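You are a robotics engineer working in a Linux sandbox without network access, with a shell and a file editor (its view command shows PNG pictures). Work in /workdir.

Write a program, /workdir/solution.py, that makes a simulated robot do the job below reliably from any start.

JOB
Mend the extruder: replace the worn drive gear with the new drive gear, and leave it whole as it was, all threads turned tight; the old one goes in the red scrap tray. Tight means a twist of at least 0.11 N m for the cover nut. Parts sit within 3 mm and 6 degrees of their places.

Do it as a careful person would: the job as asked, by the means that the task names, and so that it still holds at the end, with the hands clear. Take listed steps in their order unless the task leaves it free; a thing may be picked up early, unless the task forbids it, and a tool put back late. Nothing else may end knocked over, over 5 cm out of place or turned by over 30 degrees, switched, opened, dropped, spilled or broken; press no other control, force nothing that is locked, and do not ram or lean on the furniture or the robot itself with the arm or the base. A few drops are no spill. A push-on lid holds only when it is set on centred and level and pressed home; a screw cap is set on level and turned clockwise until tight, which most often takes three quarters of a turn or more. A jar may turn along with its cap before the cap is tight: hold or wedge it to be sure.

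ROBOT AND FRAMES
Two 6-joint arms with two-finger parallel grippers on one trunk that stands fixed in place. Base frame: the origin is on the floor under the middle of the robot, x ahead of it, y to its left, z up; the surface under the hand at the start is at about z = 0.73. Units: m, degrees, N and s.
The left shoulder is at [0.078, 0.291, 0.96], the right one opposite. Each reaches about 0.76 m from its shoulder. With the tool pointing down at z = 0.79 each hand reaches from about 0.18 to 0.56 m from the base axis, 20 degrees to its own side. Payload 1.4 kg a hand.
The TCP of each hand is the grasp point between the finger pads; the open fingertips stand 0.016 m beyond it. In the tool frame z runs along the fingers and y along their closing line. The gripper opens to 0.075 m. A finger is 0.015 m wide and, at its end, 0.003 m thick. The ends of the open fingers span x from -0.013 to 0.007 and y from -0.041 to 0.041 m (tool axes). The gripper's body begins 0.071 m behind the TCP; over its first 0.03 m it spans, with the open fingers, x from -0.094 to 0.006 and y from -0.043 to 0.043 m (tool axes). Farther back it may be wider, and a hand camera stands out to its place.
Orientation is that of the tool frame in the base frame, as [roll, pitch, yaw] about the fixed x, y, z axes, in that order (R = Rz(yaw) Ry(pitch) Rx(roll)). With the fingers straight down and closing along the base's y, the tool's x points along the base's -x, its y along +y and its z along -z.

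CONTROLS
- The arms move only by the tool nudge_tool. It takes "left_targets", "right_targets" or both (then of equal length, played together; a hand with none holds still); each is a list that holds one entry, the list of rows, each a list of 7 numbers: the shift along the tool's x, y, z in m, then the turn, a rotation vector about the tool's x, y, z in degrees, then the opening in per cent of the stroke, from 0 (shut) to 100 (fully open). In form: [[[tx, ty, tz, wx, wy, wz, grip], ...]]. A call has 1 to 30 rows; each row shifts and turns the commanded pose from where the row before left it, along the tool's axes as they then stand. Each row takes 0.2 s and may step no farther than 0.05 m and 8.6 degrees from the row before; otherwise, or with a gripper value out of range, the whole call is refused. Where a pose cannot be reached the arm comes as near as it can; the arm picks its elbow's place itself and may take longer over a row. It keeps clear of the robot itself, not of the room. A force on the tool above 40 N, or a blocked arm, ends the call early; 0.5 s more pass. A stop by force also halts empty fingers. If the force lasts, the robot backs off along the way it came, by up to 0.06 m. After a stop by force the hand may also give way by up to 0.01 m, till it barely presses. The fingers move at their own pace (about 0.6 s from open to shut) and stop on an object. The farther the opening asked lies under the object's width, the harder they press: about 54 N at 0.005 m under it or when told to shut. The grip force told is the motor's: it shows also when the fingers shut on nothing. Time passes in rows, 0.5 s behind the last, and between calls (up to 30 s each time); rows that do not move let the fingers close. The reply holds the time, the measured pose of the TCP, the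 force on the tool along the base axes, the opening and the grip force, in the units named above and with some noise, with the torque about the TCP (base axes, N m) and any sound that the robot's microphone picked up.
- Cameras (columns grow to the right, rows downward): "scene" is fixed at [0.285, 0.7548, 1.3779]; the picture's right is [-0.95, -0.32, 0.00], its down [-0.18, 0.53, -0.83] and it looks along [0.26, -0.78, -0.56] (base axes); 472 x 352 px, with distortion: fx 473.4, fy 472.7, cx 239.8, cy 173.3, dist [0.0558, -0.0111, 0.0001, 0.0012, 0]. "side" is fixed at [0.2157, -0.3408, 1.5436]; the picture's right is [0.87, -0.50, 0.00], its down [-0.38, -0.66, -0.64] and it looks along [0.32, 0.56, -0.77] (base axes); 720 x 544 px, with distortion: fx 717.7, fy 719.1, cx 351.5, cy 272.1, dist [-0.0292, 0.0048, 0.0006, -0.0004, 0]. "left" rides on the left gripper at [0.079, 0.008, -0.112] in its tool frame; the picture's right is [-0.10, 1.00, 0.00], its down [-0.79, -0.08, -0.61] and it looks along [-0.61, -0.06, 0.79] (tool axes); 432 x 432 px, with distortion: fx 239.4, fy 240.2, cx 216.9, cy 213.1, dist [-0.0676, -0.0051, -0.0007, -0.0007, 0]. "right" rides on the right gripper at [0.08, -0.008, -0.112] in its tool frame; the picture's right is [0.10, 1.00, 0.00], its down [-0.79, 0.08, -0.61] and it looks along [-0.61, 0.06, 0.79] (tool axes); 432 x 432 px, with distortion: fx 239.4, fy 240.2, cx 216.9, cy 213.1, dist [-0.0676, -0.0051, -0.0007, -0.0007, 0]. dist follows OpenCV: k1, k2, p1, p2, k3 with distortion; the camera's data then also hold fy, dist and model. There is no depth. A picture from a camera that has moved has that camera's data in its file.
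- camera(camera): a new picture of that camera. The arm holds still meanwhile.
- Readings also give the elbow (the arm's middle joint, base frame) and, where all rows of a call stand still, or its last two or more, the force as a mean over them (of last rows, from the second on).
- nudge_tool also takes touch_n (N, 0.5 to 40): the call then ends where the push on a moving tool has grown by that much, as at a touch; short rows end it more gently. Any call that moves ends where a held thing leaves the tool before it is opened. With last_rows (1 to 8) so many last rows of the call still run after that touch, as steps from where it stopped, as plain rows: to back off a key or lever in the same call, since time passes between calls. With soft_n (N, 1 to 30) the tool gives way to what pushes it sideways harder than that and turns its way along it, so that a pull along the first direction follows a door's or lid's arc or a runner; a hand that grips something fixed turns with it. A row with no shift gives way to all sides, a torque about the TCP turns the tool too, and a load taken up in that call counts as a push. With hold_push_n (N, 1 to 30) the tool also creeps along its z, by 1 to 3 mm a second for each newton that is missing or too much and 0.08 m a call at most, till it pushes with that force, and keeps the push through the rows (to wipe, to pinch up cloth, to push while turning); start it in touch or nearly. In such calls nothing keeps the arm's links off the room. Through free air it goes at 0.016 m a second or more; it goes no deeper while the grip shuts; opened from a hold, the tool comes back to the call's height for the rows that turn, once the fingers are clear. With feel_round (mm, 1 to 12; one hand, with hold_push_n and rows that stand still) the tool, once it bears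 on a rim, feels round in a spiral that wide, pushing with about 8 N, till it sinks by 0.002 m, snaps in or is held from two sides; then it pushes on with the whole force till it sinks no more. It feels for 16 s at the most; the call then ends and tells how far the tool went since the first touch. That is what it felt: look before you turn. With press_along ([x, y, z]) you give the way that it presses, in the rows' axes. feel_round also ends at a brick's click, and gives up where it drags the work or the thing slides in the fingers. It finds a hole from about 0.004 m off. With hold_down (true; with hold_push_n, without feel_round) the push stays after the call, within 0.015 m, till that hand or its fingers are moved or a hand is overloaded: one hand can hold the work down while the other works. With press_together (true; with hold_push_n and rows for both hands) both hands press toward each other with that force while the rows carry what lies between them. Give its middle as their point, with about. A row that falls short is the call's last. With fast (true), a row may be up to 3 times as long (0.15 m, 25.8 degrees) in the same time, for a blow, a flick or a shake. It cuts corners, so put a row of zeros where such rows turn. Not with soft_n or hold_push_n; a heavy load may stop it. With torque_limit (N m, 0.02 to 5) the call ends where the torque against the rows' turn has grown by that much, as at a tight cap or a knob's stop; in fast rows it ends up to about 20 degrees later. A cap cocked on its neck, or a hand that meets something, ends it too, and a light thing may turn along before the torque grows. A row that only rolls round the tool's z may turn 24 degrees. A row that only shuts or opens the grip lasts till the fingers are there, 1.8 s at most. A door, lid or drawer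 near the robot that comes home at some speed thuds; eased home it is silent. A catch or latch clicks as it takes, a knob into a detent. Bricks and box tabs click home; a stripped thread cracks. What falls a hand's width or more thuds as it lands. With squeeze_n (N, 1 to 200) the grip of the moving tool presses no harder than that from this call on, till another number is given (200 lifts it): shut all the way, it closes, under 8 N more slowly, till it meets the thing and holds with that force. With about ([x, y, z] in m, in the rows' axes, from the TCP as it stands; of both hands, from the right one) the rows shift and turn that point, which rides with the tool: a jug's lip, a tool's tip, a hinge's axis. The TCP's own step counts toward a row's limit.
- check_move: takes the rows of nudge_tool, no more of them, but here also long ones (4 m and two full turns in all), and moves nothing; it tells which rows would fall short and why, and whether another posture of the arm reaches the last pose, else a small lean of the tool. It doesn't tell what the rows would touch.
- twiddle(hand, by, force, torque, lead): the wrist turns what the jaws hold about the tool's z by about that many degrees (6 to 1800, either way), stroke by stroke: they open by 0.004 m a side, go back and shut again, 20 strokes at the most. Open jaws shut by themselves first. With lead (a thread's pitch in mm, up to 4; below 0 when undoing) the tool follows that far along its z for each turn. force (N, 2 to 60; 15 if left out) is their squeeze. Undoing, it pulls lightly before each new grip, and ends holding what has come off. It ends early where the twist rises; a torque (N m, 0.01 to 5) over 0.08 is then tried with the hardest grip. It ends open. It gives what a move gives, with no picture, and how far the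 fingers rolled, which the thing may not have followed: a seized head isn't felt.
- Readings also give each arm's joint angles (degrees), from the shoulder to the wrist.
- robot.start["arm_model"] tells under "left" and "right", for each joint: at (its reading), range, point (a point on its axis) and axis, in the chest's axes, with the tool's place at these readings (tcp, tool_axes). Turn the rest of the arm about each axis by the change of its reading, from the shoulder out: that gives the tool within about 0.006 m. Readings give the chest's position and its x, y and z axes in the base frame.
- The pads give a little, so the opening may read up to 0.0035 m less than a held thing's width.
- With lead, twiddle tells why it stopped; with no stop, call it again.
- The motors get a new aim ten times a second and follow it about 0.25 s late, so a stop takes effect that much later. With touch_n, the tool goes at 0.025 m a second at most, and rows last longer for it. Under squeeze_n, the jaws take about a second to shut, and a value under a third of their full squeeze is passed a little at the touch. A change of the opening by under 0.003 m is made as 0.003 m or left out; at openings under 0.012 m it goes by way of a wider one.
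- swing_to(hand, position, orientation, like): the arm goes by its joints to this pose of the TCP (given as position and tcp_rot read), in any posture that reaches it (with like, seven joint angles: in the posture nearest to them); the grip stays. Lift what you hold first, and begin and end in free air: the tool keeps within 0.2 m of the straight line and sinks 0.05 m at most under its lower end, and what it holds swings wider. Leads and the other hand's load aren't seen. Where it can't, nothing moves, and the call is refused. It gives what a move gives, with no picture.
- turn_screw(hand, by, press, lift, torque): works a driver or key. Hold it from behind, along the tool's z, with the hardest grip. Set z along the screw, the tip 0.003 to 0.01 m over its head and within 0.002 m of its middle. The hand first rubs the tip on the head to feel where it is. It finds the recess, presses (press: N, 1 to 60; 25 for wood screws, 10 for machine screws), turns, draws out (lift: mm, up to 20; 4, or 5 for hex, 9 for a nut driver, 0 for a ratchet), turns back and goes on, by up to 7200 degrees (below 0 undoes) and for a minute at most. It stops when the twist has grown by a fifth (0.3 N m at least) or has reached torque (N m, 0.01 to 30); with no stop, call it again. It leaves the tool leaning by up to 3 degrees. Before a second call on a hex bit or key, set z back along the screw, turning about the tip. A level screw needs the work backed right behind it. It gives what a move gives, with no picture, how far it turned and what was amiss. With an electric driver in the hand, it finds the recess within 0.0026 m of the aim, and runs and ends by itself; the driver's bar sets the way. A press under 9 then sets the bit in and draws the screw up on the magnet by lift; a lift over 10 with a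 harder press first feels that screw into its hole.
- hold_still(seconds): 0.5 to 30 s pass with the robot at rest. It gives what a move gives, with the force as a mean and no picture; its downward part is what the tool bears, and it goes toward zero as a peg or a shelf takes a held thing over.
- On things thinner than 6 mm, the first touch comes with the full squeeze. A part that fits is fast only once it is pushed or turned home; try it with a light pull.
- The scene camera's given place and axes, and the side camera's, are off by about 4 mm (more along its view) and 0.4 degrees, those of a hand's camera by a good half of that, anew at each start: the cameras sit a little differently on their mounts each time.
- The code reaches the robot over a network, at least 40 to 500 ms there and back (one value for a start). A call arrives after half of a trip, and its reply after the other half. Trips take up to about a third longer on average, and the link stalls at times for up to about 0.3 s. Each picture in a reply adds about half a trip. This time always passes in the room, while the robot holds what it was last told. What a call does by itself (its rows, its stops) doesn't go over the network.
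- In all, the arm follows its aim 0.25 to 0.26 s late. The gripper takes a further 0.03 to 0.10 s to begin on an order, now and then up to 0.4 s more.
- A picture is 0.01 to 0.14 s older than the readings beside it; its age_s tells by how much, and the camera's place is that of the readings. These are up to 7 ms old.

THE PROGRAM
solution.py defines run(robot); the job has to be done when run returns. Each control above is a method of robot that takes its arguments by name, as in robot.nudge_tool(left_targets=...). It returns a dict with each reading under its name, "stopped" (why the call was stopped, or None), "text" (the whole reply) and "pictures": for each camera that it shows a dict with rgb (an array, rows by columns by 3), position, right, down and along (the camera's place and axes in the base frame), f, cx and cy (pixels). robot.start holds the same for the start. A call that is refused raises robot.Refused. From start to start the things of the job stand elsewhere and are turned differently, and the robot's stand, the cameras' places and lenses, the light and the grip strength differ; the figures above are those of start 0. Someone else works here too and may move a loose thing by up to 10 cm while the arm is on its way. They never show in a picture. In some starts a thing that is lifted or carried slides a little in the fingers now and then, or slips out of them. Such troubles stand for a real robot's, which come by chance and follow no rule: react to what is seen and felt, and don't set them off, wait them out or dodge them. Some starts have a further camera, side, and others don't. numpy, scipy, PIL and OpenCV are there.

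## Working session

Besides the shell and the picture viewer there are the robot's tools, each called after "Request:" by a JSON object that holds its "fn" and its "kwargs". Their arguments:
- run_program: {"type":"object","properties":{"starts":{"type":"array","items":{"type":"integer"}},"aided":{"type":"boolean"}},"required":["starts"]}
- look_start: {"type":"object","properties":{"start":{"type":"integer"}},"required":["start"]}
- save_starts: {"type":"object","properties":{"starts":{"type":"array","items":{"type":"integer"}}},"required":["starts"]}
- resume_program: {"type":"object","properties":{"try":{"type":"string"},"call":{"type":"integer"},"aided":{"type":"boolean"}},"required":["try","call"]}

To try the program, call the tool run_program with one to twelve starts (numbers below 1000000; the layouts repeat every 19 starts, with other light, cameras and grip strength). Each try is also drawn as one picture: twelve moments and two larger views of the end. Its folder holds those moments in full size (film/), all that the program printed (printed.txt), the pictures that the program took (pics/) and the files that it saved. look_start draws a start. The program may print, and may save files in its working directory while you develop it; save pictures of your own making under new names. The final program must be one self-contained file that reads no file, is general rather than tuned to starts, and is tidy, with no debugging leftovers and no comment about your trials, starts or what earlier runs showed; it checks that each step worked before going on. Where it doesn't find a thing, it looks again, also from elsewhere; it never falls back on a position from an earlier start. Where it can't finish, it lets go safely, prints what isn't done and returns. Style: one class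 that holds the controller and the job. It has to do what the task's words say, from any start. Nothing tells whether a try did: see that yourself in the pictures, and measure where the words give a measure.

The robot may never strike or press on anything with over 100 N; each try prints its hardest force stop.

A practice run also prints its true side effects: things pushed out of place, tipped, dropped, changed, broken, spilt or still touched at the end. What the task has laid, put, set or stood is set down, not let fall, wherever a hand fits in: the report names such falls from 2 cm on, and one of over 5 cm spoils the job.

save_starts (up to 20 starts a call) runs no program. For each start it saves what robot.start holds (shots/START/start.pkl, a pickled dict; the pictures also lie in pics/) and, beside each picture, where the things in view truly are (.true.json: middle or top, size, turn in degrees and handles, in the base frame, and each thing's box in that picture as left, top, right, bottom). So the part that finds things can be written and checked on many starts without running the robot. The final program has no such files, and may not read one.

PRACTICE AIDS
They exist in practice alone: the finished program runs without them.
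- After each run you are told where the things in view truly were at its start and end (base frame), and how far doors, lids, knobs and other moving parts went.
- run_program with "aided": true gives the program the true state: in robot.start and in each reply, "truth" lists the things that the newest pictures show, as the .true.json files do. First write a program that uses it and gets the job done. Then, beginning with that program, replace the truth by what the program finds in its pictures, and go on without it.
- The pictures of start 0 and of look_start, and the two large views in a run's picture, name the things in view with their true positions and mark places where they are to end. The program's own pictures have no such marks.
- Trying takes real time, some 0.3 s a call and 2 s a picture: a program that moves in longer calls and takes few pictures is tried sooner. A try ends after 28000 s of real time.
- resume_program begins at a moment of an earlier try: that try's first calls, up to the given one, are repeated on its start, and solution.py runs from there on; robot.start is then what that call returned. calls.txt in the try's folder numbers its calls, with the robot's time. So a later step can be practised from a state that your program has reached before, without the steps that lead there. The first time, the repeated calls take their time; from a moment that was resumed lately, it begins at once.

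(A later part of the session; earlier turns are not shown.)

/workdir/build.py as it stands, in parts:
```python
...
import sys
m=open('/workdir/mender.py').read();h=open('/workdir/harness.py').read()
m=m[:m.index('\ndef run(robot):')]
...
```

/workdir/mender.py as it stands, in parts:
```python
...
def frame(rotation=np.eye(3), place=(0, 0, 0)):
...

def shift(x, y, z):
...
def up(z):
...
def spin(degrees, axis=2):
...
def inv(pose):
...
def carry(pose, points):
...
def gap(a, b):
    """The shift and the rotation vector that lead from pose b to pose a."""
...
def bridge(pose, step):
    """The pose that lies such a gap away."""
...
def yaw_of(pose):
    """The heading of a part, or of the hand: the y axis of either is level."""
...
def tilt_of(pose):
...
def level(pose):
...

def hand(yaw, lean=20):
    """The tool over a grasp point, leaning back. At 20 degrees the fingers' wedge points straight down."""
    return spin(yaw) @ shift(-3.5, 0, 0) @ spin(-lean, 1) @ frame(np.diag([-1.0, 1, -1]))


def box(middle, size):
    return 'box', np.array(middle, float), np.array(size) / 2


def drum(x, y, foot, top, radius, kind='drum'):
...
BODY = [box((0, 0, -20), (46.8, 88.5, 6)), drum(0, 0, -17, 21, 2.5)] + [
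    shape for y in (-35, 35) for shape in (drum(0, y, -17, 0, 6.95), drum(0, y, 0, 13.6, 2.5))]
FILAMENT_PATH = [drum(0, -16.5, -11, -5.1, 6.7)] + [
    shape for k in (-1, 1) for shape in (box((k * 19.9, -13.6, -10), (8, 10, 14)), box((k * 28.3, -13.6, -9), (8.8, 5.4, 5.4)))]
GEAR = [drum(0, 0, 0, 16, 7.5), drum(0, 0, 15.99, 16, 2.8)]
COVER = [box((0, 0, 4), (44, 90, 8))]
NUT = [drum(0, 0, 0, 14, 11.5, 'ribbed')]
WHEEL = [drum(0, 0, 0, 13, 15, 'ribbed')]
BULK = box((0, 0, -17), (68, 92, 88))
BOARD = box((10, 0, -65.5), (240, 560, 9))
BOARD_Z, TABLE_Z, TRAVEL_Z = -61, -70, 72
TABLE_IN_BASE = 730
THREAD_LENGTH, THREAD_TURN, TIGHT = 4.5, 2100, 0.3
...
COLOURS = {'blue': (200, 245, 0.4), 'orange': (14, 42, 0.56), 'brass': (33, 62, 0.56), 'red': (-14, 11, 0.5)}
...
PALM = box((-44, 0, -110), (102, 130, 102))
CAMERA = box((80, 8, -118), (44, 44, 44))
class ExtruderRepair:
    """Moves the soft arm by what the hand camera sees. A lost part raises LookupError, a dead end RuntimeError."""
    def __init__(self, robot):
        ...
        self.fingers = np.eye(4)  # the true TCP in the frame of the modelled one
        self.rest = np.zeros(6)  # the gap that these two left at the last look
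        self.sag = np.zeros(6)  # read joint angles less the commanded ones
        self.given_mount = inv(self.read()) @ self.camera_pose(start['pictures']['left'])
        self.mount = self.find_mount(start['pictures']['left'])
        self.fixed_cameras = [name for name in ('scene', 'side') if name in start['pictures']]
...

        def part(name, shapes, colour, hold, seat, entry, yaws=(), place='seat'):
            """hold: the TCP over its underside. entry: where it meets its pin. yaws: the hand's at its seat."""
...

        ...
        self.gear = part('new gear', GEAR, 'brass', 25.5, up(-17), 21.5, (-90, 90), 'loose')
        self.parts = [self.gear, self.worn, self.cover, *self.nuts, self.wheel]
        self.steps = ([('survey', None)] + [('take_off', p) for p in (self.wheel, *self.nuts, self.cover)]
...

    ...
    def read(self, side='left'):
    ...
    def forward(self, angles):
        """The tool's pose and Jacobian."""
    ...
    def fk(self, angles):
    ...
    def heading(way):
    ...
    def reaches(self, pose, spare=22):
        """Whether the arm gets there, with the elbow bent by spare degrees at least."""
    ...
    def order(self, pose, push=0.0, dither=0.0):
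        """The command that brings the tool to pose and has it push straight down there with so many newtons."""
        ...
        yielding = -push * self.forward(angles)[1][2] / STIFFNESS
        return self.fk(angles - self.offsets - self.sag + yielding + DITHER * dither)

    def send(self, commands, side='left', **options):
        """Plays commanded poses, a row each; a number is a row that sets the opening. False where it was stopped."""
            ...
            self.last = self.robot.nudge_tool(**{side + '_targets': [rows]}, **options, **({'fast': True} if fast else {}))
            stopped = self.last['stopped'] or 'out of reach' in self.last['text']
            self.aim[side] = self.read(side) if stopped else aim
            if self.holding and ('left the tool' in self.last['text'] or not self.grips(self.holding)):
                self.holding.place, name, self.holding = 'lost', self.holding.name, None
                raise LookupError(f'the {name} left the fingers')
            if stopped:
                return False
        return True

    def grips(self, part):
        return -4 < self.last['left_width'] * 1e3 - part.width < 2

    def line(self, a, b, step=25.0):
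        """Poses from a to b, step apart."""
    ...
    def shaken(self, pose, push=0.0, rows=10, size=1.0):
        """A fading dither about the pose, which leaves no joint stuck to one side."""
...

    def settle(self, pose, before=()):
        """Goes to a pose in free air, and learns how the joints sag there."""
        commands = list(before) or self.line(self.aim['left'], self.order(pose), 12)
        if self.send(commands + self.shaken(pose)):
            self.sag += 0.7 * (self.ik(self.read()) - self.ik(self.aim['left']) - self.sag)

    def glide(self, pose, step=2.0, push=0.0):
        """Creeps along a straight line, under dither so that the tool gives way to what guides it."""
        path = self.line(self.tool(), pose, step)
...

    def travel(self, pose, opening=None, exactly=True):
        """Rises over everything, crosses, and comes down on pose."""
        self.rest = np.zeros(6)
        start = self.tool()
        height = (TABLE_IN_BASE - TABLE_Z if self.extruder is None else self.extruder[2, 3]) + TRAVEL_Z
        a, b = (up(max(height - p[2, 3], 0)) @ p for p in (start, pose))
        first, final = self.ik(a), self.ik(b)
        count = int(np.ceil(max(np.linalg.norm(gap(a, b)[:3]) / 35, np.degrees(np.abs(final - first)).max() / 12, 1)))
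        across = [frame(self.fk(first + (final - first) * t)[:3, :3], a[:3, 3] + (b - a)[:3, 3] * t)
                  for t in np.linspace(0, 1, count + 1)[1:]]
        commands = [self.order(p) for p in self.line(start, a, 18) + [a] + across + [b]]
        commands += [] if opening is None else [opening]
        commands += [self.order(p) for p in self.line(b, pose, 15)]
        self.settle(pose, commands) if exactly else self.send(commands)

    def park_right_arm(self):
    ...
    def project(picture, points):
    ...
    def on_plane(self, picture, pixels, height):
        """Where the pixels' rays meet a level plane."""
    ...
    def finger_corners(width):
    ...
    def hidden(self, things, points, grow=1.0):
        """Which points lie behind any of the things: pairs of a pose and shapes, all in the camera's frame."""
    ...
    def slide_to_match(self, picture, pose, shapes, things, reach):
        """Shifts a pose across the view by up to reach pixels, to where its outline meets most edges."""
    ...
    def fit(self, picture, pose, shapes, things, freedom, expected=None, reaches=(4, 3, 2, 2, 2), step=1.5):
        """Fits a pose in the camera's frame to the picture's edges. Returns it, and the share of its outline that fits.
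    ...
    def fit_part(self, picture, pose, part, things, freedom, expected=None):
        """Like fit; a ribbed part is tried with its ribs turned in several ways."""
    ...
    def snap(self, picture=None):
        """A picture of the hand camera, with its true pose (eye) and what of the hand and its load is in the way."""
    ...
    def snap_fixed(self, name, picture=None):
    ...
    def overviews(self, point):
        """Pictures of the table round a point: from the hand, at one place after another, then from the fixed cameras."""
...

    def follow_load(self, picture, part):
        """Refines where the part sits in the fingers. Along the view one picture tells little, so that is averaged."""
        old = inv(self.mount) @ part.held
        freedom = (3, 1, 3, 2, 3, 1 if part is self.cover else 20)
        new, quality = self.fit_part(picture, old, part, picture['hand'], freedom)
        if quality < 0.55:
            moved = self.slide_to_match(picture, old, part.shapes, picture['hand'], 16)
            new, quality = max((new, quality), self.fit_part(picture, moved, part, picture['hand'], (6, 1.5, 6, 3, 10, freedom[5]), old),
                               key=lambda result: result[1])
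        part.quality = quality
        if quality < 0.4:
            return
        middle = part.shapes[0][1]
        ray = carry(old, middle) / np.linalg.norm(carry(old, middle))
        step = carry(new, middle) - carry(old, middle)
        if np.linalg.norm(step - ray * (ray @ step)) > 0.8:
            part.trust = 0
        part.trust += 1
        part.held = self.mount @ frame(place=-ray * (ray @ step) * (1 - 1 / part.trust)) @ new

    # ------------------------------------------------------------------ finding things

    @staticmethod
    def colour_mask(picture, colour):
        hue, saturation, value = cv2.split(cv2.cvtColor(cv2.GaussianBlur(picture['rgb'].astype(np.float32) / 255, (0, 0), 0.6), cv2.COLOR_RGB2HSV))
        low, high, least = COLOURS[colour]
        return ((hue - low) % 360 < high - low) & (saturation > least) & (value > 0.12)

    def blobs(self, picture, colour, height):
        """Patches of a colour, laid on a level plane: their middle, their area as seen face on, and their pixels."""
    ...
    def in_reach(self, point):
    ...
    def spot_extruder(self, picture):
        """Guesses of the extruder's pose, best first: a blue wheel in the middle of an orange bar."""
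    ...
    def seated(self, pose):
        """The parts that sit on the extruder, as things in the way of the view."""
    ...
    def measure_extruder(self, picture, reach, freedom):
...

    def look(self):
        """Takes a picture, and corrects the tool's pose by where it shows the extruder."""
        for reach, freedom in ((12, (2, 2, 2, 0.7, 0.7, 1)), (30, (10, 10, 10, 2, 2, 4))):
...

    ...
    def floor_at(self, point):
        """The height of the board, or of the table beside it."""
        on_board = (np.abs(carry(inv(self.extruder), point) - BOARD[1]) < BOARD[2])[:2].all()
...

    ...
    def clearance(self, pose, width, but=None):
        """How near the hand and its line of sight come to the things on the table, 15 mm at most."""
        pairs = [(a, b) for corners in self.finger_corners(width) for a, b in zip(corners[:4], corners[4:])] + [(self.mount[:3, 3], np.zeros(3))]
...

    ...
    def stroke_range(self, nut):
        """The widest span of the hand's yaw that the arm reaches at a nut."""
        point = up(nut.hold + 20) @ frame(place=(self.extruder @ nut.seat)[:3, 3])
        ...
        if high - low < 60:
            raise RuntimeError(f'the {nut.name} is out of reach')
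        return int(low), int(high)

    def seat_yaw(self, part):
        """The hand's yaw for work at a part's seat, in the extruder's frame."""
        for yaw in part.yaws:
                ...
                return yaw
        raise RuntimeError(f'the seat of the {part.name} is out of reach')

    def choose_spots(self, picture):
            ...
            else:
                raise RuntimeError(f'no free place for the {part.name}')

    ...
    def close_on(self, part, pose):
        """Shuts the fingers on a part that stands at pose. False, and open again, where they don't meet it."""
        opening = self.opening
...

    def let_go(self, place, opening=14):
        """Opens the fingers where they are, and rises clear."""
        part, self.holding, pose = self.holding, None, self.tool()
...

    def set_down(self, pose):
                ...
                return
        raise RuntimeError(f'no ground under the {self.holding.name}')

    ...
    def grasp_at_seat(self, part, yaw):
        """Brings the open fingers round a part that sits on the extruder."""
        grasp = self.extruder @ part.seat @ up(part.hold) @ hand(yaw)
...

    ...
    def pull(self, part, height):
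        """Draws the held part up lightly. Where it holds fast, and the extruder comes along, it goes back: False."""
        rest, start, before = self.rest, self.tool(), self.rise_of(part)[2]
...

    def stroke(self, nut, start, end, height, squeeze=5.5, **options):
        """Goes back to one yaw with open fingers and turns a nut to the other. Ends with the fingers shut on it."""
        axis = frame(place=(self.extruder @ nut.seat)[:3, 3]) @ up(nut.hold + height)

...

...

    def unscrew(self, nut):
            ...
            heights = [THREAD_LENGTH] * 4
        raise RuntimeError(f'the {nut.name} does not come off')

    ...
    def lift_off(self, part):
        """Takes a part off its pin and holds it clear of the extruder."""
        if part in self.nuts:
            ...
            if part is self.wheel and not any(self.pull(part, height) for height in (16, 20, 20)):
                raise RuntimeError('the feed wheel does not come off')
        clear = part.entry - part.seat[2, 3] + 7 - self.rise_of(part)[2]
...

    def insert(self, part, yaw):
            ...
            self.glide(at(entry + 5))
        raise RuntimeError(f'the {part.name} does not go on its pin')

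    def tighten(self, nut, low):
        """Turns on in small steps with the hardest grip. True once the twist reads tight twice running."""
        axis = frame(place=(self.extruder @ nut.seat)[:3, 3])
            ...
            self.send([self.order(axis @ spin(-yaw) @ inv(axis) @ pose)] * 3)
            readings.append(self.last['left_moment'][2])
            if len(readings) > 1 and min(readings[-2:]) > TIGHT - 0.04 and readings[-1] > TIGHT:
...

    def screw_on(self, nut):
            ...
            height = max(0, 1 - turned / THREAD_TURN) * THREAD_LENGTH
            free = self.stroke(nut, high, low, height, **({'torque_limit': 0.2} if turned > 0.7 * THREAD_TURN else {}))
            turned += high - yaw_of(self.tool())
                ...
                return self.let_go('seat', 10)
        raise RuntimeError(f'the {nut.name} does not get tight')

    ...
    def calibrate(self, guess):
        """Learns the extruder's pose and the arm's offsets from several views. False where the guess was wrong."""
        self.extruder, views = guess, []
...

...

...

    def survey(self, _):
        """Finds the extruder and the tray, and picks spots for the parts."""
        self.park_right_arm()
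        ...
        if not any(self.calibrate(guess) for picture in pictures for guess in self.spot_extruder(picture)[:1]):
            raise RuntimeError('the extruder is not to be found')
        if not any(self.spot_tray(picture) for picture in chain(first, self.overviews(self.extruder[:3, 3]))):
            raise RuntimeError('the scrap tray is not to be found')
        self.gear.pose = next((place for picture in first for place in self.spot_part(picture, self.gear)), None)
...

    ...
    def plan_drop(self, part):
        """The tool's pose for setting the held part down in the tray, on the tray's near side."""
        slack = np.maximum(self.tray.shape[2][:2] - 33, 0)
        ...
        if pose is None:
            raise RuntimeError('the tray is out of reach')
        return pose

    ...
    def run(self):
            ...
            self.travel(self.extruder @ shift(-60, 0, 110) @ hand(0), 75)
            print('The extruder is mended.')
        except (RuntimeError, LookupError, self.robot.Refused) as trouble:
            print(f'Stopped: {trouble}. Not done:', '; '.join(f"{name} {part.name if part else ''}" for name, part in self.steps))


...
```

```bash
cd /workdir; cp mender.py mender_v1.py; cat > edit1.py <<'E'
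s=open('mender.py').read()
def rep(a,b,n=1):
    global s
    assert s.count(a)==n,(a,s.count(a))
    s=s.replace(a,b)
def between(a,b,new):
    global s
    i=s.index(a);k=s.index(b,i);s=s[:i]+new+s[k:]

between('def hand(yaw','def box(','''def hand(yaw, lean=20):
    """The tool with its fingertips under a grasp point, leaning back. At 20 degrees the fingers' wedge points down."""
    back = 15.5 * np.sin(np.radians(lean)) - 2 * np.cos(np.radians(lean))
    return spin(yaw) @ shift(-back, 0, 0) @ spin(-lean, 1) @ frame(np.diag([-1.0, 1, -1]))


''')
rep("GEAR = [drum(0, 0, 0, 16, 7.5), drum(0, 0, 15.99, 16, 2.8)]","GEAR = [drum(0, 0, 0, 16, 7.5), drum(0, 0, 15.99, 16, 2.8), drum(0, 0, 0, 0.01, 2.8)]")
rep("WHEEL = [drum(0, 0, 0, 13, 15, 'ribbed')]","WHEEL = [drum(0, 0, 0, 13, 15.2, 'ribbed')]")
rep("BULK = box((0, 0, -17), (68, 92, 88))\n","MOTOR = box((0, 0, -42), (60, 60, 38))\nBULK = box((0, 0, -17), (68, 92, 88))\n")
rep("""        self.sag = np.zeros(6)  # read joint angles less the commanded ones
""","""        self.doubt = 0.5  # how far the next resting pose may correct the aim, which a stop leaves unsure
""")
between("        def part(name,","        self.parts = [",'''        def part(name, shapes, width, colour, hold, seat, pin, yaws=(), place='seat'):
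            """hold: the TCP over its underside. pin: the top of its pin. yaws: the hand's at its seat.

            place is one of seat, hand, loose, tray and lost; rise is its height over the seat while on its pin.
            """
            return SimpleNamespace(name=name, shapes=shapes, width=width, colour=colour, hold=hold, seat=seat, yaws=yaws,
                                   entry=pin - seat[2, 3], place=place, rise=0.0, pose=None, held=None, trust=0,
                                   grounded=False, sized=False, spot=None, quality=0)

        self.wheel = part('feed wheel', WHEEL, 30, 'blue', 19.5, up(12), 21.5, (-55, 55, -125, 125))
        self.nuts = [part(f'cover nut {k + 1}', NUT, 23, None, 20, shift(0, y, 8), 14.5) for k, y in enumerate((35, -35))]
        self.cover = part('cover', COVER, 44, 'orange', 17.8, up(0), 21.5, (-90, 90))
        self.worn = part('worn gear', GEAR, 15, None, 25.5, up(-17), 21.5, (-90, 90))
        self.gear = part('new gear', GEAR, 15, 'brass', 25.5, up(-17), 21.5, (-90, 90), 'lost')
''')
rep("angles - self.offsets - self.sag + yielding","angles - self.offsets + yielding")
between("            stopped = self.last['stopped']","    def grips(",'''            stopped = self.last['stopped'] or 'out of reach' in self.last['text']
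            self.aim[side], self.doubt = (self.read(side), 1.0) if stopped else (aim, self.doubt)
            if self.holding and ('left the tool' in self.last['text'] or not self.grips(self.holding)):
                self.lose(self.holding, self.tool() @ self.holding.held)
            if stopped:
                return False
        return True

    def lose(self, part, pose):
        part.place, part.pose, part.grounded, self.holding = 'lost', pose, False, None
        raise LookupError(f'the {part.name} is not where it should be')

''')
between("    def settle(","    def glide(",'''    def settle(self, pose, before=()):
        """Goes to a pose in free air."""
        commands = list(before) or self.line(self.aim['left'], self.order(pose), 12)
        if self.send(commands + self.shaken(pose)):
            self.aim['left'] = bridge(self.aim['left'], self.doubt * gap(self.read(), self.aim['left']))
            self.doubt = max(0.15, self.doubt / (1 + self.doubt))

''')
rep('''        self.rest = np.zeros(6)
        start = self.tool()
        height = (TABLE_IN_BASE - TABLE_Z if self.extruder is None else self.extruder[2, 3]) + TRAVEL_Z
''','''        start = self.tool()
        if np.hypot(*gap(pose, start)[:2]) < 12 and np.linalg.norm(gap(pose, start)[3:]) < 0.15:
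            height = max(start[2, 3], pose[2, 3])
        else:
            self.rest = np.zeros(6)
            start = self.tool()
            height = (TABLE_IN_BASE - TABLE_Z if self.extruder is None else self.extruder[2, 3]) + TRAVEL_Z
''')
rep("""        commands = [self.order(p) for p in self.line(start, a, 18) + [a] + across + [b]]
        commands += [] if opening is None else [opening]
""","""        commands = self.line(self.aim['left'], self.order(start), 30)[:-1]
        commands += [self.order(p) for p in self.line(start, a, 18) + [a] + across + [b]]
        commands += [] if opening is None else [opening]
""")
between("    def follow_load(","    # ------------------------------------------------------------------ finding things",'''    def follow_load(self, picture, part):
        """Refines where the part sits in the fingers. Along the view one picture tells little, so that is averaged."""
        old = inv(self.mount) @ part.held
        play = (2, 2, 1) if part is self.cover else (0.1, 0.1, 20)
        new, part.quality = self.fit_part(picture, old, part, picture['hand'], (3, 3, 3, *play))
        if part.quality < 0.62:
            moved = self.slide_to_match(picture, old, part.shapes, picture['hand'], 16)
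            moved, quality = self.fit_part(picture, moved, part, picture['hand'], (6, 6, 6, 6, 6, play[2]), old)
            if quality > part.quality + 0.1:
                new, part.quality = moved, quality
        if part.quality < 0.4:
            return
        before, after = carry(old, part.shapes[0][1]), carry(new, part.shapes[0][1])
        ray = before / np.linalg.norm(before)
        along = ray * (ray @ (after - before))
        part.trust = 1 if np.linalg.norm(after - before - along) > 0.8 else part.trust + 1
        part.held = self.mount @ frame(place=-along * (1 - 1 / part.trust)) @ new

    def rescale(self, part, farther):
        """Learns how large the held part looks, given that it is so much farther from the camera than it seemed."""
        middle = part.shapes[0][1]
        ray = carry(part.held, middle) - self.mount[:3, 3]
        share = np.clip(farther, -4, 4) / np.linalg.norm(ray)
        part.shapes = [(kind, at + (at - middle) * share, half * (1 + share)) for kind, at, half in part.shapes]
        part.held = frame(place=ray * share) @ part.held

''')
i=s.index("    def look(self)")
s=s[:i]+open('tail.py').read()
open('mender.py','w').write(s)
E
cat > tail.py <<'E'
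    def look(self):
        """Takes a picture, and corrects the tool's pose by where it shows the extruder."""
        for reach, freedom in ((12, (2, 2, 2, 0.7, 0.7, 1)), (30, (10, 10, 10, 2, 2, 4))):
            picture = self.snap()
            pose, quality = self.measure_extruder(picture, reach, freedom)
            if quality > 0.4:
                picture['eye'] = self.extruder @ inv(pose)
                self.rest = np.zeros(6)
                self.rest = gap(picture['eye'] @ inv(self.mount), self.tool(picture['joints']))
                return picture
        self.find_extruder()
        raise LookupError('the extruder was out of sight')

    def find_extruder(self):
        """Looks for the extruder again, from farther off."""
        for picture in self.overviews(self.extruder[:3, 3]):
            pose, quality = self.measure_extruder(picture, 100, (20, 20, 5, 1, 1, 8))
            if quality > 0.45:
                place = level(picture['eye'] @ pose)
                if np.hypot(*gap(place, self.extruder)[:2]) > 10:
                    self.extruder = up(self.extruder[2, 3] - place[2, 3]) @ place
                return
        raise RuntimeError('the extruder is not to be found')

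    def align(self, target, tolerance):
        """Goes to target(), and looks and corrects till the tool is there."""
        for _ in range(3):
            self.settle(target())
            self.look()
            error = gap(self.tool(), target())
            if np.hypot(*error[:2]) < tolerance and abs(error[2]) < 2.5:
                return

    def over_extruder(self, point, margin=0):
        return (np.abs(carry(inv(self.extruder), point)[:2]) < np.array([24, 45]) + margin).all()

    def over_tray(self, point):
        return self.tray is not None and (np.abs(carry(inv(self.tray.pose), point)[:2]) < self.tray.half).all()

    def floor_at(self, point):
        """The height of the board, or of the table beside it."""
        on_board = (np.abs(carry(inv(self.extruder), point) - BOARD[1]) < BOARD[2])[:2].all()
        return self.extruder[2, 3] + (BOARD_Z if on_board else TABLE_Z)

    def under(self, point):
        """Where a part would come to rest below a point."""
        if self.over_extruder(point):
            return np.r_[point[:2], self.extruder[2, 3] + (8 if self.cover.place == 'seat' else -17)]
        return np.r_[point[:2], self.floor_at(point) + 4 * self.over_tray(point)]

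    def standing(self, but=None):
        """All that is known to stand on the table: pairs of a pose and shapes."""
        things = [(self.extruder, BODY + self.path_shapes + [MOTOR])] + self.seated(self.extruder)
        things += [(self.tray.pose, self.tray.walls)] if self.tray else []
        return things + [(part.pose, part.shapes[:1]) for part in self.parts if part.place == 'loose' and part is not but]

    def spot_tray(self, picture):
        """The tray as the picture shows it, or None."""
        floor = self.extruder[2, 3] + BOARD_Z
        patches = sorted((patch for patch in self.blobs(picture, 'red', floor + 11) if patch[1] > 200 and self.in_reach(patch[0])),
                         key=lambda patch: -patch[1])
        if not patches:
            return None
        pixels = np.vstack([pixels for middle, _, pixels in patches if np.linalg.norm(middle - patches[0][0]) < 90])
        hull = cv2.convexHull(pixels.astype(np.float32))
        rim, foot = (self.on_plane(picture, hull, floor + z)[:, :2].astype(np.float32) for z in (22, 0))
        area, outline = cv2.intersectConvexConvex(cv2.convexHull(rim), cv2.convexHull(foot))
        if not 4500 < area < 11000:
            return None
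        middle, (length, width), yaw = cv2.minAreaRect(outline)
        walls = [wall for k in (-1, 1) for wall in (box((k * (length / 2 - 3), 0, 11), (6, width, 22)),
                                                   box((0, k * (width / 2 - 3), 11), (length, 6, 22)))]
        return SimpleNamespace(pose=shift(*middle, floor) @ spin(yaw), half=np.array([length, width]) / 2, walls=walls)

    def find_tray(self, pictures=()):
        """Updates the tray's place. Returns the picture that shows it."""
        for picture in chain(pictures, self.overviews((self.tray.pose if self.tray else self.extruder)[:3, 3])):
            tray = self.spot_tray(picture)
            if tray:
                self.tray = tray
                return picture
        raise RuntimeError('the scrap tray is not to be found')

    def sees_scrap(self, picture):
        """Whether something dark, as large as a gear, lies amid the tray's red."""
        grid = np.array([(x, y, 14) for x in np.arange(-60, 61, 1.5) for y in np.arange(-60, 61, 1.5)])
        points = carry(inv(picture['eye']) @ self.tray.pose, grid)
        pixels = self.project(picture, points).astype(np.float32)
        dark = (~self.colour_mask(picture, 'red') & (picture['rgb'].max(2) < 150)).astype(np.float32)
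        seen = cv2.remap(dark, pixels[None, :, 0], pixels[None, :, 1], cv2.INTER_NEAREST)[0] > 0
        inside = (np.abs(grid[:, :2]) < self.tray.half - 7).all(1) & ~self.hidden(picture['hand'], points, 2)
        return (seen & inside).sum() * 1.5 ** 2 > 70

    def spot_coloured(self, picture, part):
        """Points where patches of the part's colour lie about, the likeliest first."""
        size, places = np.prod(2 * part.shapes[0][2][1:]) * (1.5 if part is not self.cover else 4), []
        for middle, area, pixels in self.blobs(picture, part.colour, self.extruder[2, 3] + BOARD_Z + 5):
            if 0.15 * size < area < 2.5 * size and self.in_reach(middle):
                top = self.on_plane(picture, pixels.mean(0), self.under(self.extruder[:3, 3])[2] + 7)[0]
                behind = self.hidden([(inv(picture['eye']) @ self.extruder, [BULK])], carry(inv(picture['eye']), middle)[None], 4)[0]
                place = top if self.over_extruder(top) else self.on_plane(picture, pixels.mean(0), self.floor_at(middle) + 7)[0]
                places.append((abs(np.log(area / size)) + 2 * behind, self.under(place)))
        return [point for _, point in sorted(places, key=lambda place: place[0])]

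    def spot_steel(self, picture, part):
        """The same for a part that has no colour of its own: its outline is tried all over the table."""
        others = [pose[:3, 3] for pose, shapes in self.standing(part) if len(shapes) == 1]
        matches, places = [], []
        for point in (self.under(np.array([x, y, 0.0])) for x in range(165, 650, 30) for y in range(-285, 550, 30)):
            seen = carry(inv(picture['eye']), point)
            if self.in_reach(point) and seen[2] < picture['f'] * 1.8 and (np.abs(seen[:2]) < 0.85 * seen[2]).all():
                matches.append(self.match(picture, part, shift(*point), int(18 * picture['f'] / seen[2]), 1))
        for pose, quality in sorted(matches, key=lambda match: -match[1]):
            if quality > 0.45 and all(np.hypot(*(pose[:3, 3] - other)[:2]) > 16 for other in others + places):
                places.append(self.under(pose[:3, 3]))
        return places

    def match(self, picture, part, guess, reach, lift):
        """Fits a part that lies free, up to reach pixels from a guess; lift is how well its height is known."""
        eye, middle = picture['eye'], part.shapes[0][1]
        near = [(inv(eye) @ pose, shapes) for pose, shapes in self.standing(part) if np.hypot(*(pose - guess)[:2, 3]) < 110]
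        things = picture['hand'] + picture['load'] + near
        pose = self.slide_to_match(picture, inv(eye) @ guess, part.shapes, things, reach)
        place = self.on_plane(picture, self.project(picture, carry(pose, middle)), carry(guess, middle)[2])[0]
        guess = frame(place=place - carry(guess, middle)) @ guess
        axes, tilt = np.abs(guess[:3, :3].T), 4 if part is self.cover else 0.3
        freedom = np.r_[axes @ (10, 10, lift), (axes @ (tilt, tilt, 20))[:2], 20]
        pose, quality = self.fit_part(picture, inv(eye) @ guess, part, things, freedom)
        if not self.has_colour(picture, part, pose):
            quality = 0
        pose = eye @ pose
        return (pose if part is self.cover else pose @ spin(-yaw_of(inv(guess) @ pose))), quality

    def face_colours(self, picture, part, pose, radius):
        """The colours on a ring on that end of a part which faces the camera, and whether this is its top."""
        middle, half = part.shapes[0][1:]
        top = inv(pose)[2, 3] > middle[2]
        angles = np.arange(16) * np.pi / 8
        ring = middle + np.c_[radius * np.cos(angles), radius * np.sin(angles), np.full(16, half[2] if top else -half[2])]
        pixels = self.project(picture, carry(pose, ring)).astype(np.float32)
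        return cv2.remap(picture['rgb'], pixels[None, :, 0], pixels[None, :, 1], cv2.INTER_LINEAR)[0].astype(float), top

    def has_colour(self, picture, part, pose):
        """Whether the picture shows the part's colour there; for steel, no strong colour."""
        middle = carry(pose, part.shapes[0][1])
        x, y = self.project(picture, middle).round().astype(int)
        size = max(1, int(5 * picture['f'] / max(middle[2], 50)))
        if x < size or y < size or picture['rgb'][y:y + 1, x:x + 1].size == 0:
            return False
        patch = {'rgb': picture['rgb'][y - size:y + size + 1, x - size:x + size + 1]}
        if part.colour:
            return self.colour_mask(patch, part.colour).mean() > 0.3
        return all(self.colour_mask(patch, colour).mean() < 0.6 for colour in COLOURS)

    def measure_loose(self, picture, part, guesses, reach, lift):
        """Updates the pose of a part that lies free, from the best of the guesses. False where none fits."""
        pose, part.quality = max((self.match(picture, part, guess, reach, lift) for guess in guesses), key=lambda match: match[1])
        if part.quality > 0.55:
            part.pose = pose
        return part.quality > 0.55

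    def inspect(self, part, point):
        """Looks closely for a part near a point, and at how it lies. False where it isn't there."""
        views = (self.plan_grasp(point + (0, 0, part.hold + height), part.width + 18, part, room=8) for height in (28, 60, 100))
        view = next((view for view in views if view is not None), None)
        if view is None:
            return False
        self.travel(view, part.width + 18, False)
        picture, (_, middle, half) = self.snap(), part.shapes[0]
        if part is self.cover:
            stances = [spin(yaw) for yaw in range(0, 180, 10)]
        else:
            stances = [np.eye(4)] + [up(half[0]) @ spin(yaw) @ spin(90, 1) @ up(-middle[2]) for yaw in range(0, 180, 15)]
        guesses = [shift(*point) @ stance for stance in stances]
        seat = self.extruder @ part.seat
        if self.over_extruder(point, 10):
            guesses += [seat @ up(rise) for rise in np.linspace(0, part.entry, 4)]
            guesses += [seat @ up(part.entry) @ spin(tilt, axis) for tilt in (-12, 12) for axis in (0, 1)]
        if not self.measure_loose(picture, part, guesses, 26, 3):
            return False
        if part is self.wheel or part in self.nuts:
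            (centre, top), (ring, _) = (self.face_colours(picture, part, inv(picture['eye']) @ part.pose, radius) for radius in (1, 6))
            if top == (centre.mean() < 0.6 * np.median(ring.mean(1))):
                part.pose = part.pose @ up(2 * middle[2]) @ spin(180, 1)
        off = inv(seat) @ part.pose
        highest = part.entry + 2 if part is self.wheel or part in self.nuts else 4
        on_pin = np.hypot(*off[:2, 3]) < 3.5 and -4 < off[2, 3] < highest and tilt_of(off) < 8
        part.place, part.grounded = 'seat' if on_pin else 'loose', False
        if part is self.wheel:
            part.rise = np.clip(off[2, 3], 0, part.entry)
        return True

    def find(self, part):
        """Looks for a lost part where it was last, and then all round."""
        last = None if part.pose is None else self.under(carry(part.pose, part.shapes[0][1]))
        if last is not None and self.inspect(part, last):
            return
        tried = []
        for picture in self.overviews(self.extruder[:3, 3] - (80, 0, 0) if last is None else last):
            self.tray = self.spot_tray(picture) or self.tray
            if part is self.worn and self.sees_scrap(picture):
                part.place = 'tray'
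                return
            points = (self.spot_coloured if part.colour else self.spot_steel)(picture, part)
            for point in [p for p in points if sum(np.linalg.norm(p - old) < 12 for old in tried) < 2][:3]:
                tried.append(point)
                if self.inspect(part, point):
                    return
        raise RuntimeError(f'the {part.name} is not to be found')

    # ------------------------------------------------------------------ planning

    def clearance(self, pose, width, but=None):
        """How near the hand and its line of sight come to the things on the table, 15 mm at most."""
        faces = [corners[[k, k + 2, k + 4, k + 6]] for corners in self.finger_corners(width) for k in (0, 1)]
        fingers = np.vstack([np.linspace(np.linspace(a, b, 5), np.linspace(c, d, 5), 7).reshape(-1, 3) for a, b, c, d in faces])
        cube = np.array([(x, y, z) for x in np.linspace(-1, 1, 5) for y in np.linspace(-1, 1, 5) for z in (-1, 0, 0.76)])
        housings = carry(pose, np.vstack([middle + cube * half for _, middle, half in (PALM, CAMERA)]))
        points = np.vstack([carry(pose, fingers), carry(pose, np.linspace(self.mount[:3, 3], np.zeros(3), 12)), housings])
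        least = min(15, housings[:, 2].min() - self.floor_at(pose[:3, 3]))
        for place, shapes in self.standing(but):
            local = carry(inv(place), points)
            least = min(least, *((np.abs(local - middle) - half).max(1).min() for _, middle, half in shapes))
        return least

    def plan_grasp(self, point, width, but=None, yaws=None, leans=(20, 26, 32, 38), room=1):
        """The tool's pose at a grasp point: in reach, clear of the rest, and leaning as little as may be. Or None."""
        natural = self.heading(point[:2] - self.arm.points[0, :2])
        yaws = natural + np.arange(-90, 91, 15) if yaws is None else yaws
        options = []
        for lean in leans:
            for yaw in yaws:
                pose = shift(*point) @ hand(yaw, lean)
                clear = self.clearance(pose, width, but)
                if clear > room:
                    options.append((abs(lean - leans[0]) + abs((yaw - natural + 180) % 360 - 180) / 15 - 1.5 * clear, pose))
        options.sort(key=lambda option: option[0])
        return next((pose for spare in (30, 16) for _, pose in options
                     if self.reaches(pose, spare) and self.reaches(up(60) @ pose, 10)), None)

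    def stroke_range(self, nut):
        """The widest span of the hand's yaw that the arm reaches at a nut."""
        point = up(nut.hold + 20) @ frame(place=(self.extruder @ nut.seat)[:3, 3])
        low = high = 5 * round(self.heading(point[:2, 3] - self.arm.points[0, :2]) / 5)
        while high - low < 165:
            wider = low - 5 * self.reaches(point @ hand(low - 5), 30), high + 5 * self.reaches(point @ hand(high + 5), 30)
            if wider == (low, high):
                break
            low, high = wider
        if high - low < 60:
            raise RuntimeError(f'the {nut.name} is out of reach')
        return int(low), int(high)

    def seat_yaw(self, part):
        """The hand's yaw for work at a part's seat, in the extruder's frame."""
        if part in self.nuts:
            return np.mean(self.stroke_range(part)) - yaw_of(self.extruder)
        for yaw in part.yaws:
            if all(self.reaches(self.extruder @ part.seat @ up(part.hold + z) @ hand(yaw), 14) for z in (0, 50)):
                return yaw
        raise RuntimeError(f'the seat of the {part.name} is out of reach')

    def choose_spot(self, picture, part, leans=(20,)):
        """Picks a clear, even spot to set a part down on. The steel nuts show best on a coloured ground."""
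        image = cv2.medianBlur(picture['rgb'], 7).astype(np.float32)
        disc = np.array([(x, y, 0) for x in np.arange(-1, 1.01, 0.125) for y in np.arange(-1, 1.01, 0.125) if x * x + y * y <= 1])
        things = picture['hand'] + [(inv(picture['eye']) @ self.extruder, [BULK])]
        radius = {other.name: np.hypot(*other.shapes[0][2][:2]) + (6 if other is self.cover else 14) for other in self.parts}
        taken = [(self.extruder[:3, 3], 62), (self.tray.pose[:3, 3], 64)]
        for other in self.parts:
            if other is not part and (other.pose is not None or other.spot is not None):
                taken.append((other.spot if other.pose is None else other.pose[:3, 3], radius[other.name]))
        radius, options = radius[part.name], []
        for x in range(-220, 41, 15):
            for y in range(-120, 261, 15):
                point = self.under(self.extruder[:3, 3] + (x, y, 0))
                room = min(np.hypot(*(point - other)[:2]) - size - radius for other, size in taken)
                edges = np.array([(1, 0, 0), (-1, 0, 0), (0, 1, 0), (0, -1, 0)]) * (radius + 10)
                if room < 0 or any(self.floor_at(point + edge) != point[2] for edge in edges):
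                    continue
                points = carry(inv(picture['eye']), point + disc * radius)
                pixels = self.project(picture, points).astype(np.float32)
                seen = (pixels > 2).all(1) & (pixels < np.array(image.shape[1::-1]) - 3).all(1) & ~self.hidden(things, points, 3)
                if seen.mean() > 0.9:
                    colours = cv2.remap(image, pixels[None, :, 0], pixels[None, :, 1], cv2.INTER_LINEAR)[0][seen]
                    usual = np.median(colours, 0)
                    uneven = np.abs(colours - usual).max() / usual.max()
                    grey = max(0, 0.3 - np.ptp(usual) / usual.max()) * (part in self.nuts)
                    options.append((np.hypot(x, y) + 600 * max(0, uneven - 0.25) + 500 * grey - min(room, 15), point))
        for _, point in sorted(options, key=lambda option: option[0]):
            if self.plan_grasp(point + (0, 0, part.hold), part.width + 16, part, leans=leans, room=8) is not None:
                part.spot = point
                return
        raise RuntimeError(f'no free place for the {part.name}')

    def view_of_table(self):
        return next(self.overviews(self.extruder[:3, 3] + (-130, 70, 0)))

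    # ------------------------------------------------------------------ handling loose parts

    def close_on(self, part, pose):
        """Shuts the fingers on a part that stands at pose."""
        opening = self.opening
        self.send([part.width - 7])
        if not self.grips(part):
            self.send([opening])
            self.lose(part, pose)
        part.held = inv(self.tool()) @ pose
        part.held[1, 3] = 0

    def let_go(self, place, opening=14):
        """Opens the fingers where they are, and rises clear."""
        part, self.holding, pose = self.holding, None, self.tool()
        part.place, part.pose, part.grounded = place, level(pose @ part.held), True
        self.send([self.order(pose), part.width + opening] + [self.order(up(z) @ pose) for z in (4, 9, 15, 22, 30)])

    def set_down(self, pose):
        """Lowers the held part from over the tool's pose till the ground bears it, and the tool follows no more."""
        self.glide(up(-1) @ pose, 3)
        for depth in (5, 9, 13, 17, 21):
            before = self.tool()[2, 3]
            self.glide(up(-depth) @ pose, 4)
            if before - self.tool()[2, 3] < 2 and self.tool()[2, 3] - pose[2, 3] + depth > 2.5:
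                return
        raise LookupError(f'no ground under the {self.holding.name}')

    def park(self, part):
        """Sets the held part down on its spot."""
        if part.spot is None or self.plan_grasp(part.spot + (0, 0, part.hold), part.width + 16, leans=(20,)) is None:
            self.choose_spot(self.view_of_table(), part)
        grasp = self.plan_grasp(part.spot + (0, 0, part.hold), part.width + 16, leans=(20,))
        for travelled in (False, True):
            pose = shift(*part.spot) @ spin(yaw_of(grasp) - yaw_of(inv(part.held))) @ inv(part.held)
            if not travelled:
                self.travel(up(12) @ pose)
                self.snap()
        self.set_down(pose)
        self.let_go('loose')

    def pick_up(self, part, point, yaws, leans):
        """Grasps a loose part at a point, following it in the pictures on the way down."""
        plans = (self.plan_grasp(point, part.width + extra, part, yaws, leans, room) for extra, room in ((18, 1), (8, -6)))
        grasp = next((plan for plan in plans if plan is not None), None)
        if grasp is None:
            raise RuntimeError(f'the {part.name} is out of reach')
        if part is self.cover:
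            grasp = part.pose @ inv(level(part.pose)) @ grasp
        opening = part.width + (18 if self.clearance(grasp, part.width + 18, part) > 1 else 8)
        approach, lift = inv(part.pose) @ grasp, 0.1 if part.grounded else 3
        self.travel(up(28) @ grasp, opening)
        for attempt in range(5):
            if not self.measure_loose(self.snap(), part, [part.pose], 8 if attempt else 24, lift):
                self.lose(part, part.pose)
            error = gap(self.tool(), part.pose @ approach)
            if np.hypot(*error[:2]) < 1.8 and abs(error[2]) < 1.5:
                break
            self.settle(part.pose @ approach)
        self.close_on(part, part.pose)
        if self.measure_loose(self.snap(), part, [part.pose], 6, lift):
            part.held = inv(self.tool()) @ part.pose
        part.place, part.trust, self.holding = 'hand', 1, part

    def tip_over(self, part):
        """Gives a round part a quarter turn: picks it up leaning far back, and sets it down leaning forward."""
        forward, (_, middle, half) = (-35, -30, -25), part.shapes[0]

        def lowest(pose):
            return carry(pose, middle)[2] - half[0] * np.hypot(*pose[:2, 2]) - half[2] * abs(pose[2, 2])

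        self.choose_spot(self.view_of_table(), part, forward)
        point = np.r_[carry(part.pose, middle)[:2], lowest(part.pose) + 18]
        yaws = None if tilt_of(part.pose) > 135 else self.heading(part.pose[:2, 2]) + np.array([180, 0])
        if yaws is not None and part not in (self.gear, self.worn) and self.plan_grasp(point, part.width + 18, part, yaws[:1], (40, 35)) is not None:
            yaws = yaws[:1]
        self.pick_up(part, point, yaws, (40, 35, 30))
        pose = self.plan_grasp(part.spot + (0, 0, part.hold), part.width + 16, leans=forward)
        pose = up(part.spot[2] - lowest(pose @ part.held)) @ pose
        self.travel(up(12) @ pose)
        self.set_down(pose)
        self.let_go('lost')
        self.find(part)

    def fetch(self, part):
        """Picks a loose part up, the right way up."""
        for _ in range(5):
            if tilt_of(part.pose) < 35:
                yaws = yaw_of(part.pose) + np.array([-90, 90]) if part is self.cover else None
                return self.pick_up(part, part.pose[:3, 3] + (0, 0, part.hold), yaws, (20, 26, 32, 38))
            self.tip_over(part)
        raise RuntimeError(f'the {part.name} does not stay upright')

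    # ------------------------------------------------------------------ handling at the extruder

    def on_pin(self, part):
        return self.extruder @ part.seat @ up(part.rise)

    def at_seat(self, part, rise, yaw):
        """The tool's pose that holds the part so high over its seat; a round part is turned to give the hand that yaw."""
        tool = inv(part.held)
        extra = yaw - yaw_of(tool)
        return self.extruder @ part.seat @ up(rise) @ spin(180 * round(extra / 180) if part is self.cover else extra) @ tool

    def reach_seat(self, part):
        """Brings the open fingers round a part that sits on the extruder."""
        grasp = self.on_pin(part) @ up(part.hold) @ hand(self.seat_yaw(part))
        self.travel(up(24) @ grasp, part.width + 13)
        self.look()
        self.align(lambda: grasp, 1.5)

    def take_hold(self, part):
        """Shuts the fingers on a part that sits on the extruder, and learns how it lies in them."""
        self.close_on(part, self.on_pin(part))
        rest, picture = self.rest, self.look()
        known = inv(self.tool()) @ self.on_pin(part)
        self.rest, part.held, part.trust = rest, known, 0
        part.place, self.holding = 'hand', part
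        self.follow_load(picture, part)
        if not part.sized:
            ray = carry(inv(self.mount) @ known, part.shapes[0][1])
            seen = carry(inv(self.mount) @ part.held, part.shapes[0][1])
            self.rescale(part, 0.7 * (np.linalg.norm(ray) - np.linalg.norm(seen)))
            part.sized = True

    def rise_of(self, part):
        """Looks where the held part is, from its seat. The extruder may give way to it, so that corrects no aim."""
        rest = self.rest
        self.look()
        place, self.rest = (inv(self.extruder @ part.seat) @ self.tool() @ part.held)[:3, 3], rest
        return place

    def pull(self, part, height):
        """Draws the held part up lightly. Where it holds fast, and the extruder comes along, it goes back: False."""
        start, before = self.tool(), self.rise_of(part)[2]
        self.glide(up(height) @ start)
        if self.rise_of(part)[2] - before > 0.4 * height:
            return True
        self.glide(start)
        return False

    def stroke(self, nut, start, end, squeeze=5.5, **options):
        """Goes back to one yaw with open fingers and turns a nut to the other. Ends with the fingers shut on it."""
        axis = frame(place=self.on_pin(nut)[:3, 3]) @ up(nut.hold)

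        def arc(a, b):
            return [self.order(axis @ hand(yaw)) for yaw in np.linspace(a, b, int(np.ceil(abs(b - a) / 22)) + 1)[1:]]

        self.holding, nut.place, now = None, 'seat', yaw_of(self.tool())
        back = [nut.width + 10] + arc(now, start) if abs(now - start) > 10 else []
        done = self.send(back + [nut.width - squeeze] + arc(start, end), **options)
        if not self.grips(nut):
            self.lose(nut, self.on_pin(nut))
        nut.rise = np.clip(nut.rise + (yaw_of(self.tool()) - start) / THREAD_TURN * THREAD_LENGTH, 0, THREAD_LENGTH)
        return done

    def unscrew(self, nut):
        low, high = self.stroke_range(nut)
        for attempt in range(6):
            for _ in range(3 if attempt else 0):
                self.stroke(nut, low, high, 12)
            while nut.rise < THREAD_LENGTH:
                self.stroke(nut, low, high, 5.5 if nut.rise else 12)
            self.stroke(nut, low, (low + high) / 2)
            self.take_hold(nut)
            if self.pull(nut, 9):
                return
        raise RuntimeError(f'the {nut.name} does not come off')

    def lift_off(self, part):
        """Takes a part off its pin and holds it clear of the extruder."""
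        self.reach_seat(part)
        if part in self.nuts:
            self.unscrew(part)
        else:
            self.take_hold(part)
        if part is self.wheel and not any(self.pull(part, height) for height in (16, 20, 24)):
            raise RuntimeError('the feed wheel does not come off')
        if part not in self.nuts:
            self.glide(self.at_seat(part, part.entry + 7, self.seat_yaw(part)), 2.5)

    def offer(self, part, yaw, attempt):
        """Lowers the held part on its pin; from the second attempt on it also feels round for it."""
        depth = THREAD_LENGTH if part in self.nuts else part.entry - 6

        def hover():
            return self.at_seat(part, part.entry + 6, yaw)

        if attempt == 0 or np.linalg.norm(gap(hover(), self.tool())[:3]) > 15:
            self.travel(up(16) @ hover())
            self.look()
        self.align(hover, 1.2)
        if attempt:
            touch = self.at_seat(part, part.entry - 2, yaw)
            self.glide(touch, 2)
            angles = np.arange(24) * 0.8 + attempt
            radii = np.sin(np.linspace(0, np.pi, 24)) * min(1.5 + 0.5 * attempt, 4)
            self.send([self.order(shift(r * np.cos(a), r * np.sin(a), 0) @ touch, 0.6, 0.7 * (-1) ** k)
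                       for k, (a, r) in enumerate(zip(angles, radii))])
        self.glide(self.at_seat(part, depth, yaw), 1.5, 1.0)

    def learn_from_miss(self, part, place):
        """The held part has stood on top of its pin: that tells its height, and so its distance from the camera."""
        ray = carry(self.tool() @ part.held, part.shapes[0][1]) - (self.tool() @ self.mount)[:3, 3]
        self.rescale(part, 0.6 * np.clip(part.entry - place[2], -2, 2) * np.linalg.norm(ray) / ray[2])

    def slide_home(self, part, yaw):
        """Takes a gear or the cover down its pin. False where it doesn't get to its seat."""
        self.glide(self.at_seat(part, 0, yaw), 2, 1.5)
        if self.rise_of(part)[2] > 3:
            self.glide(self.at_seat(part, part.entry + 6, yaw), 3)
            return False
        return True

    def press_home(self, part):
        """Pushes the wheel straight down its shaft. False where it isn't fast afterwards."""
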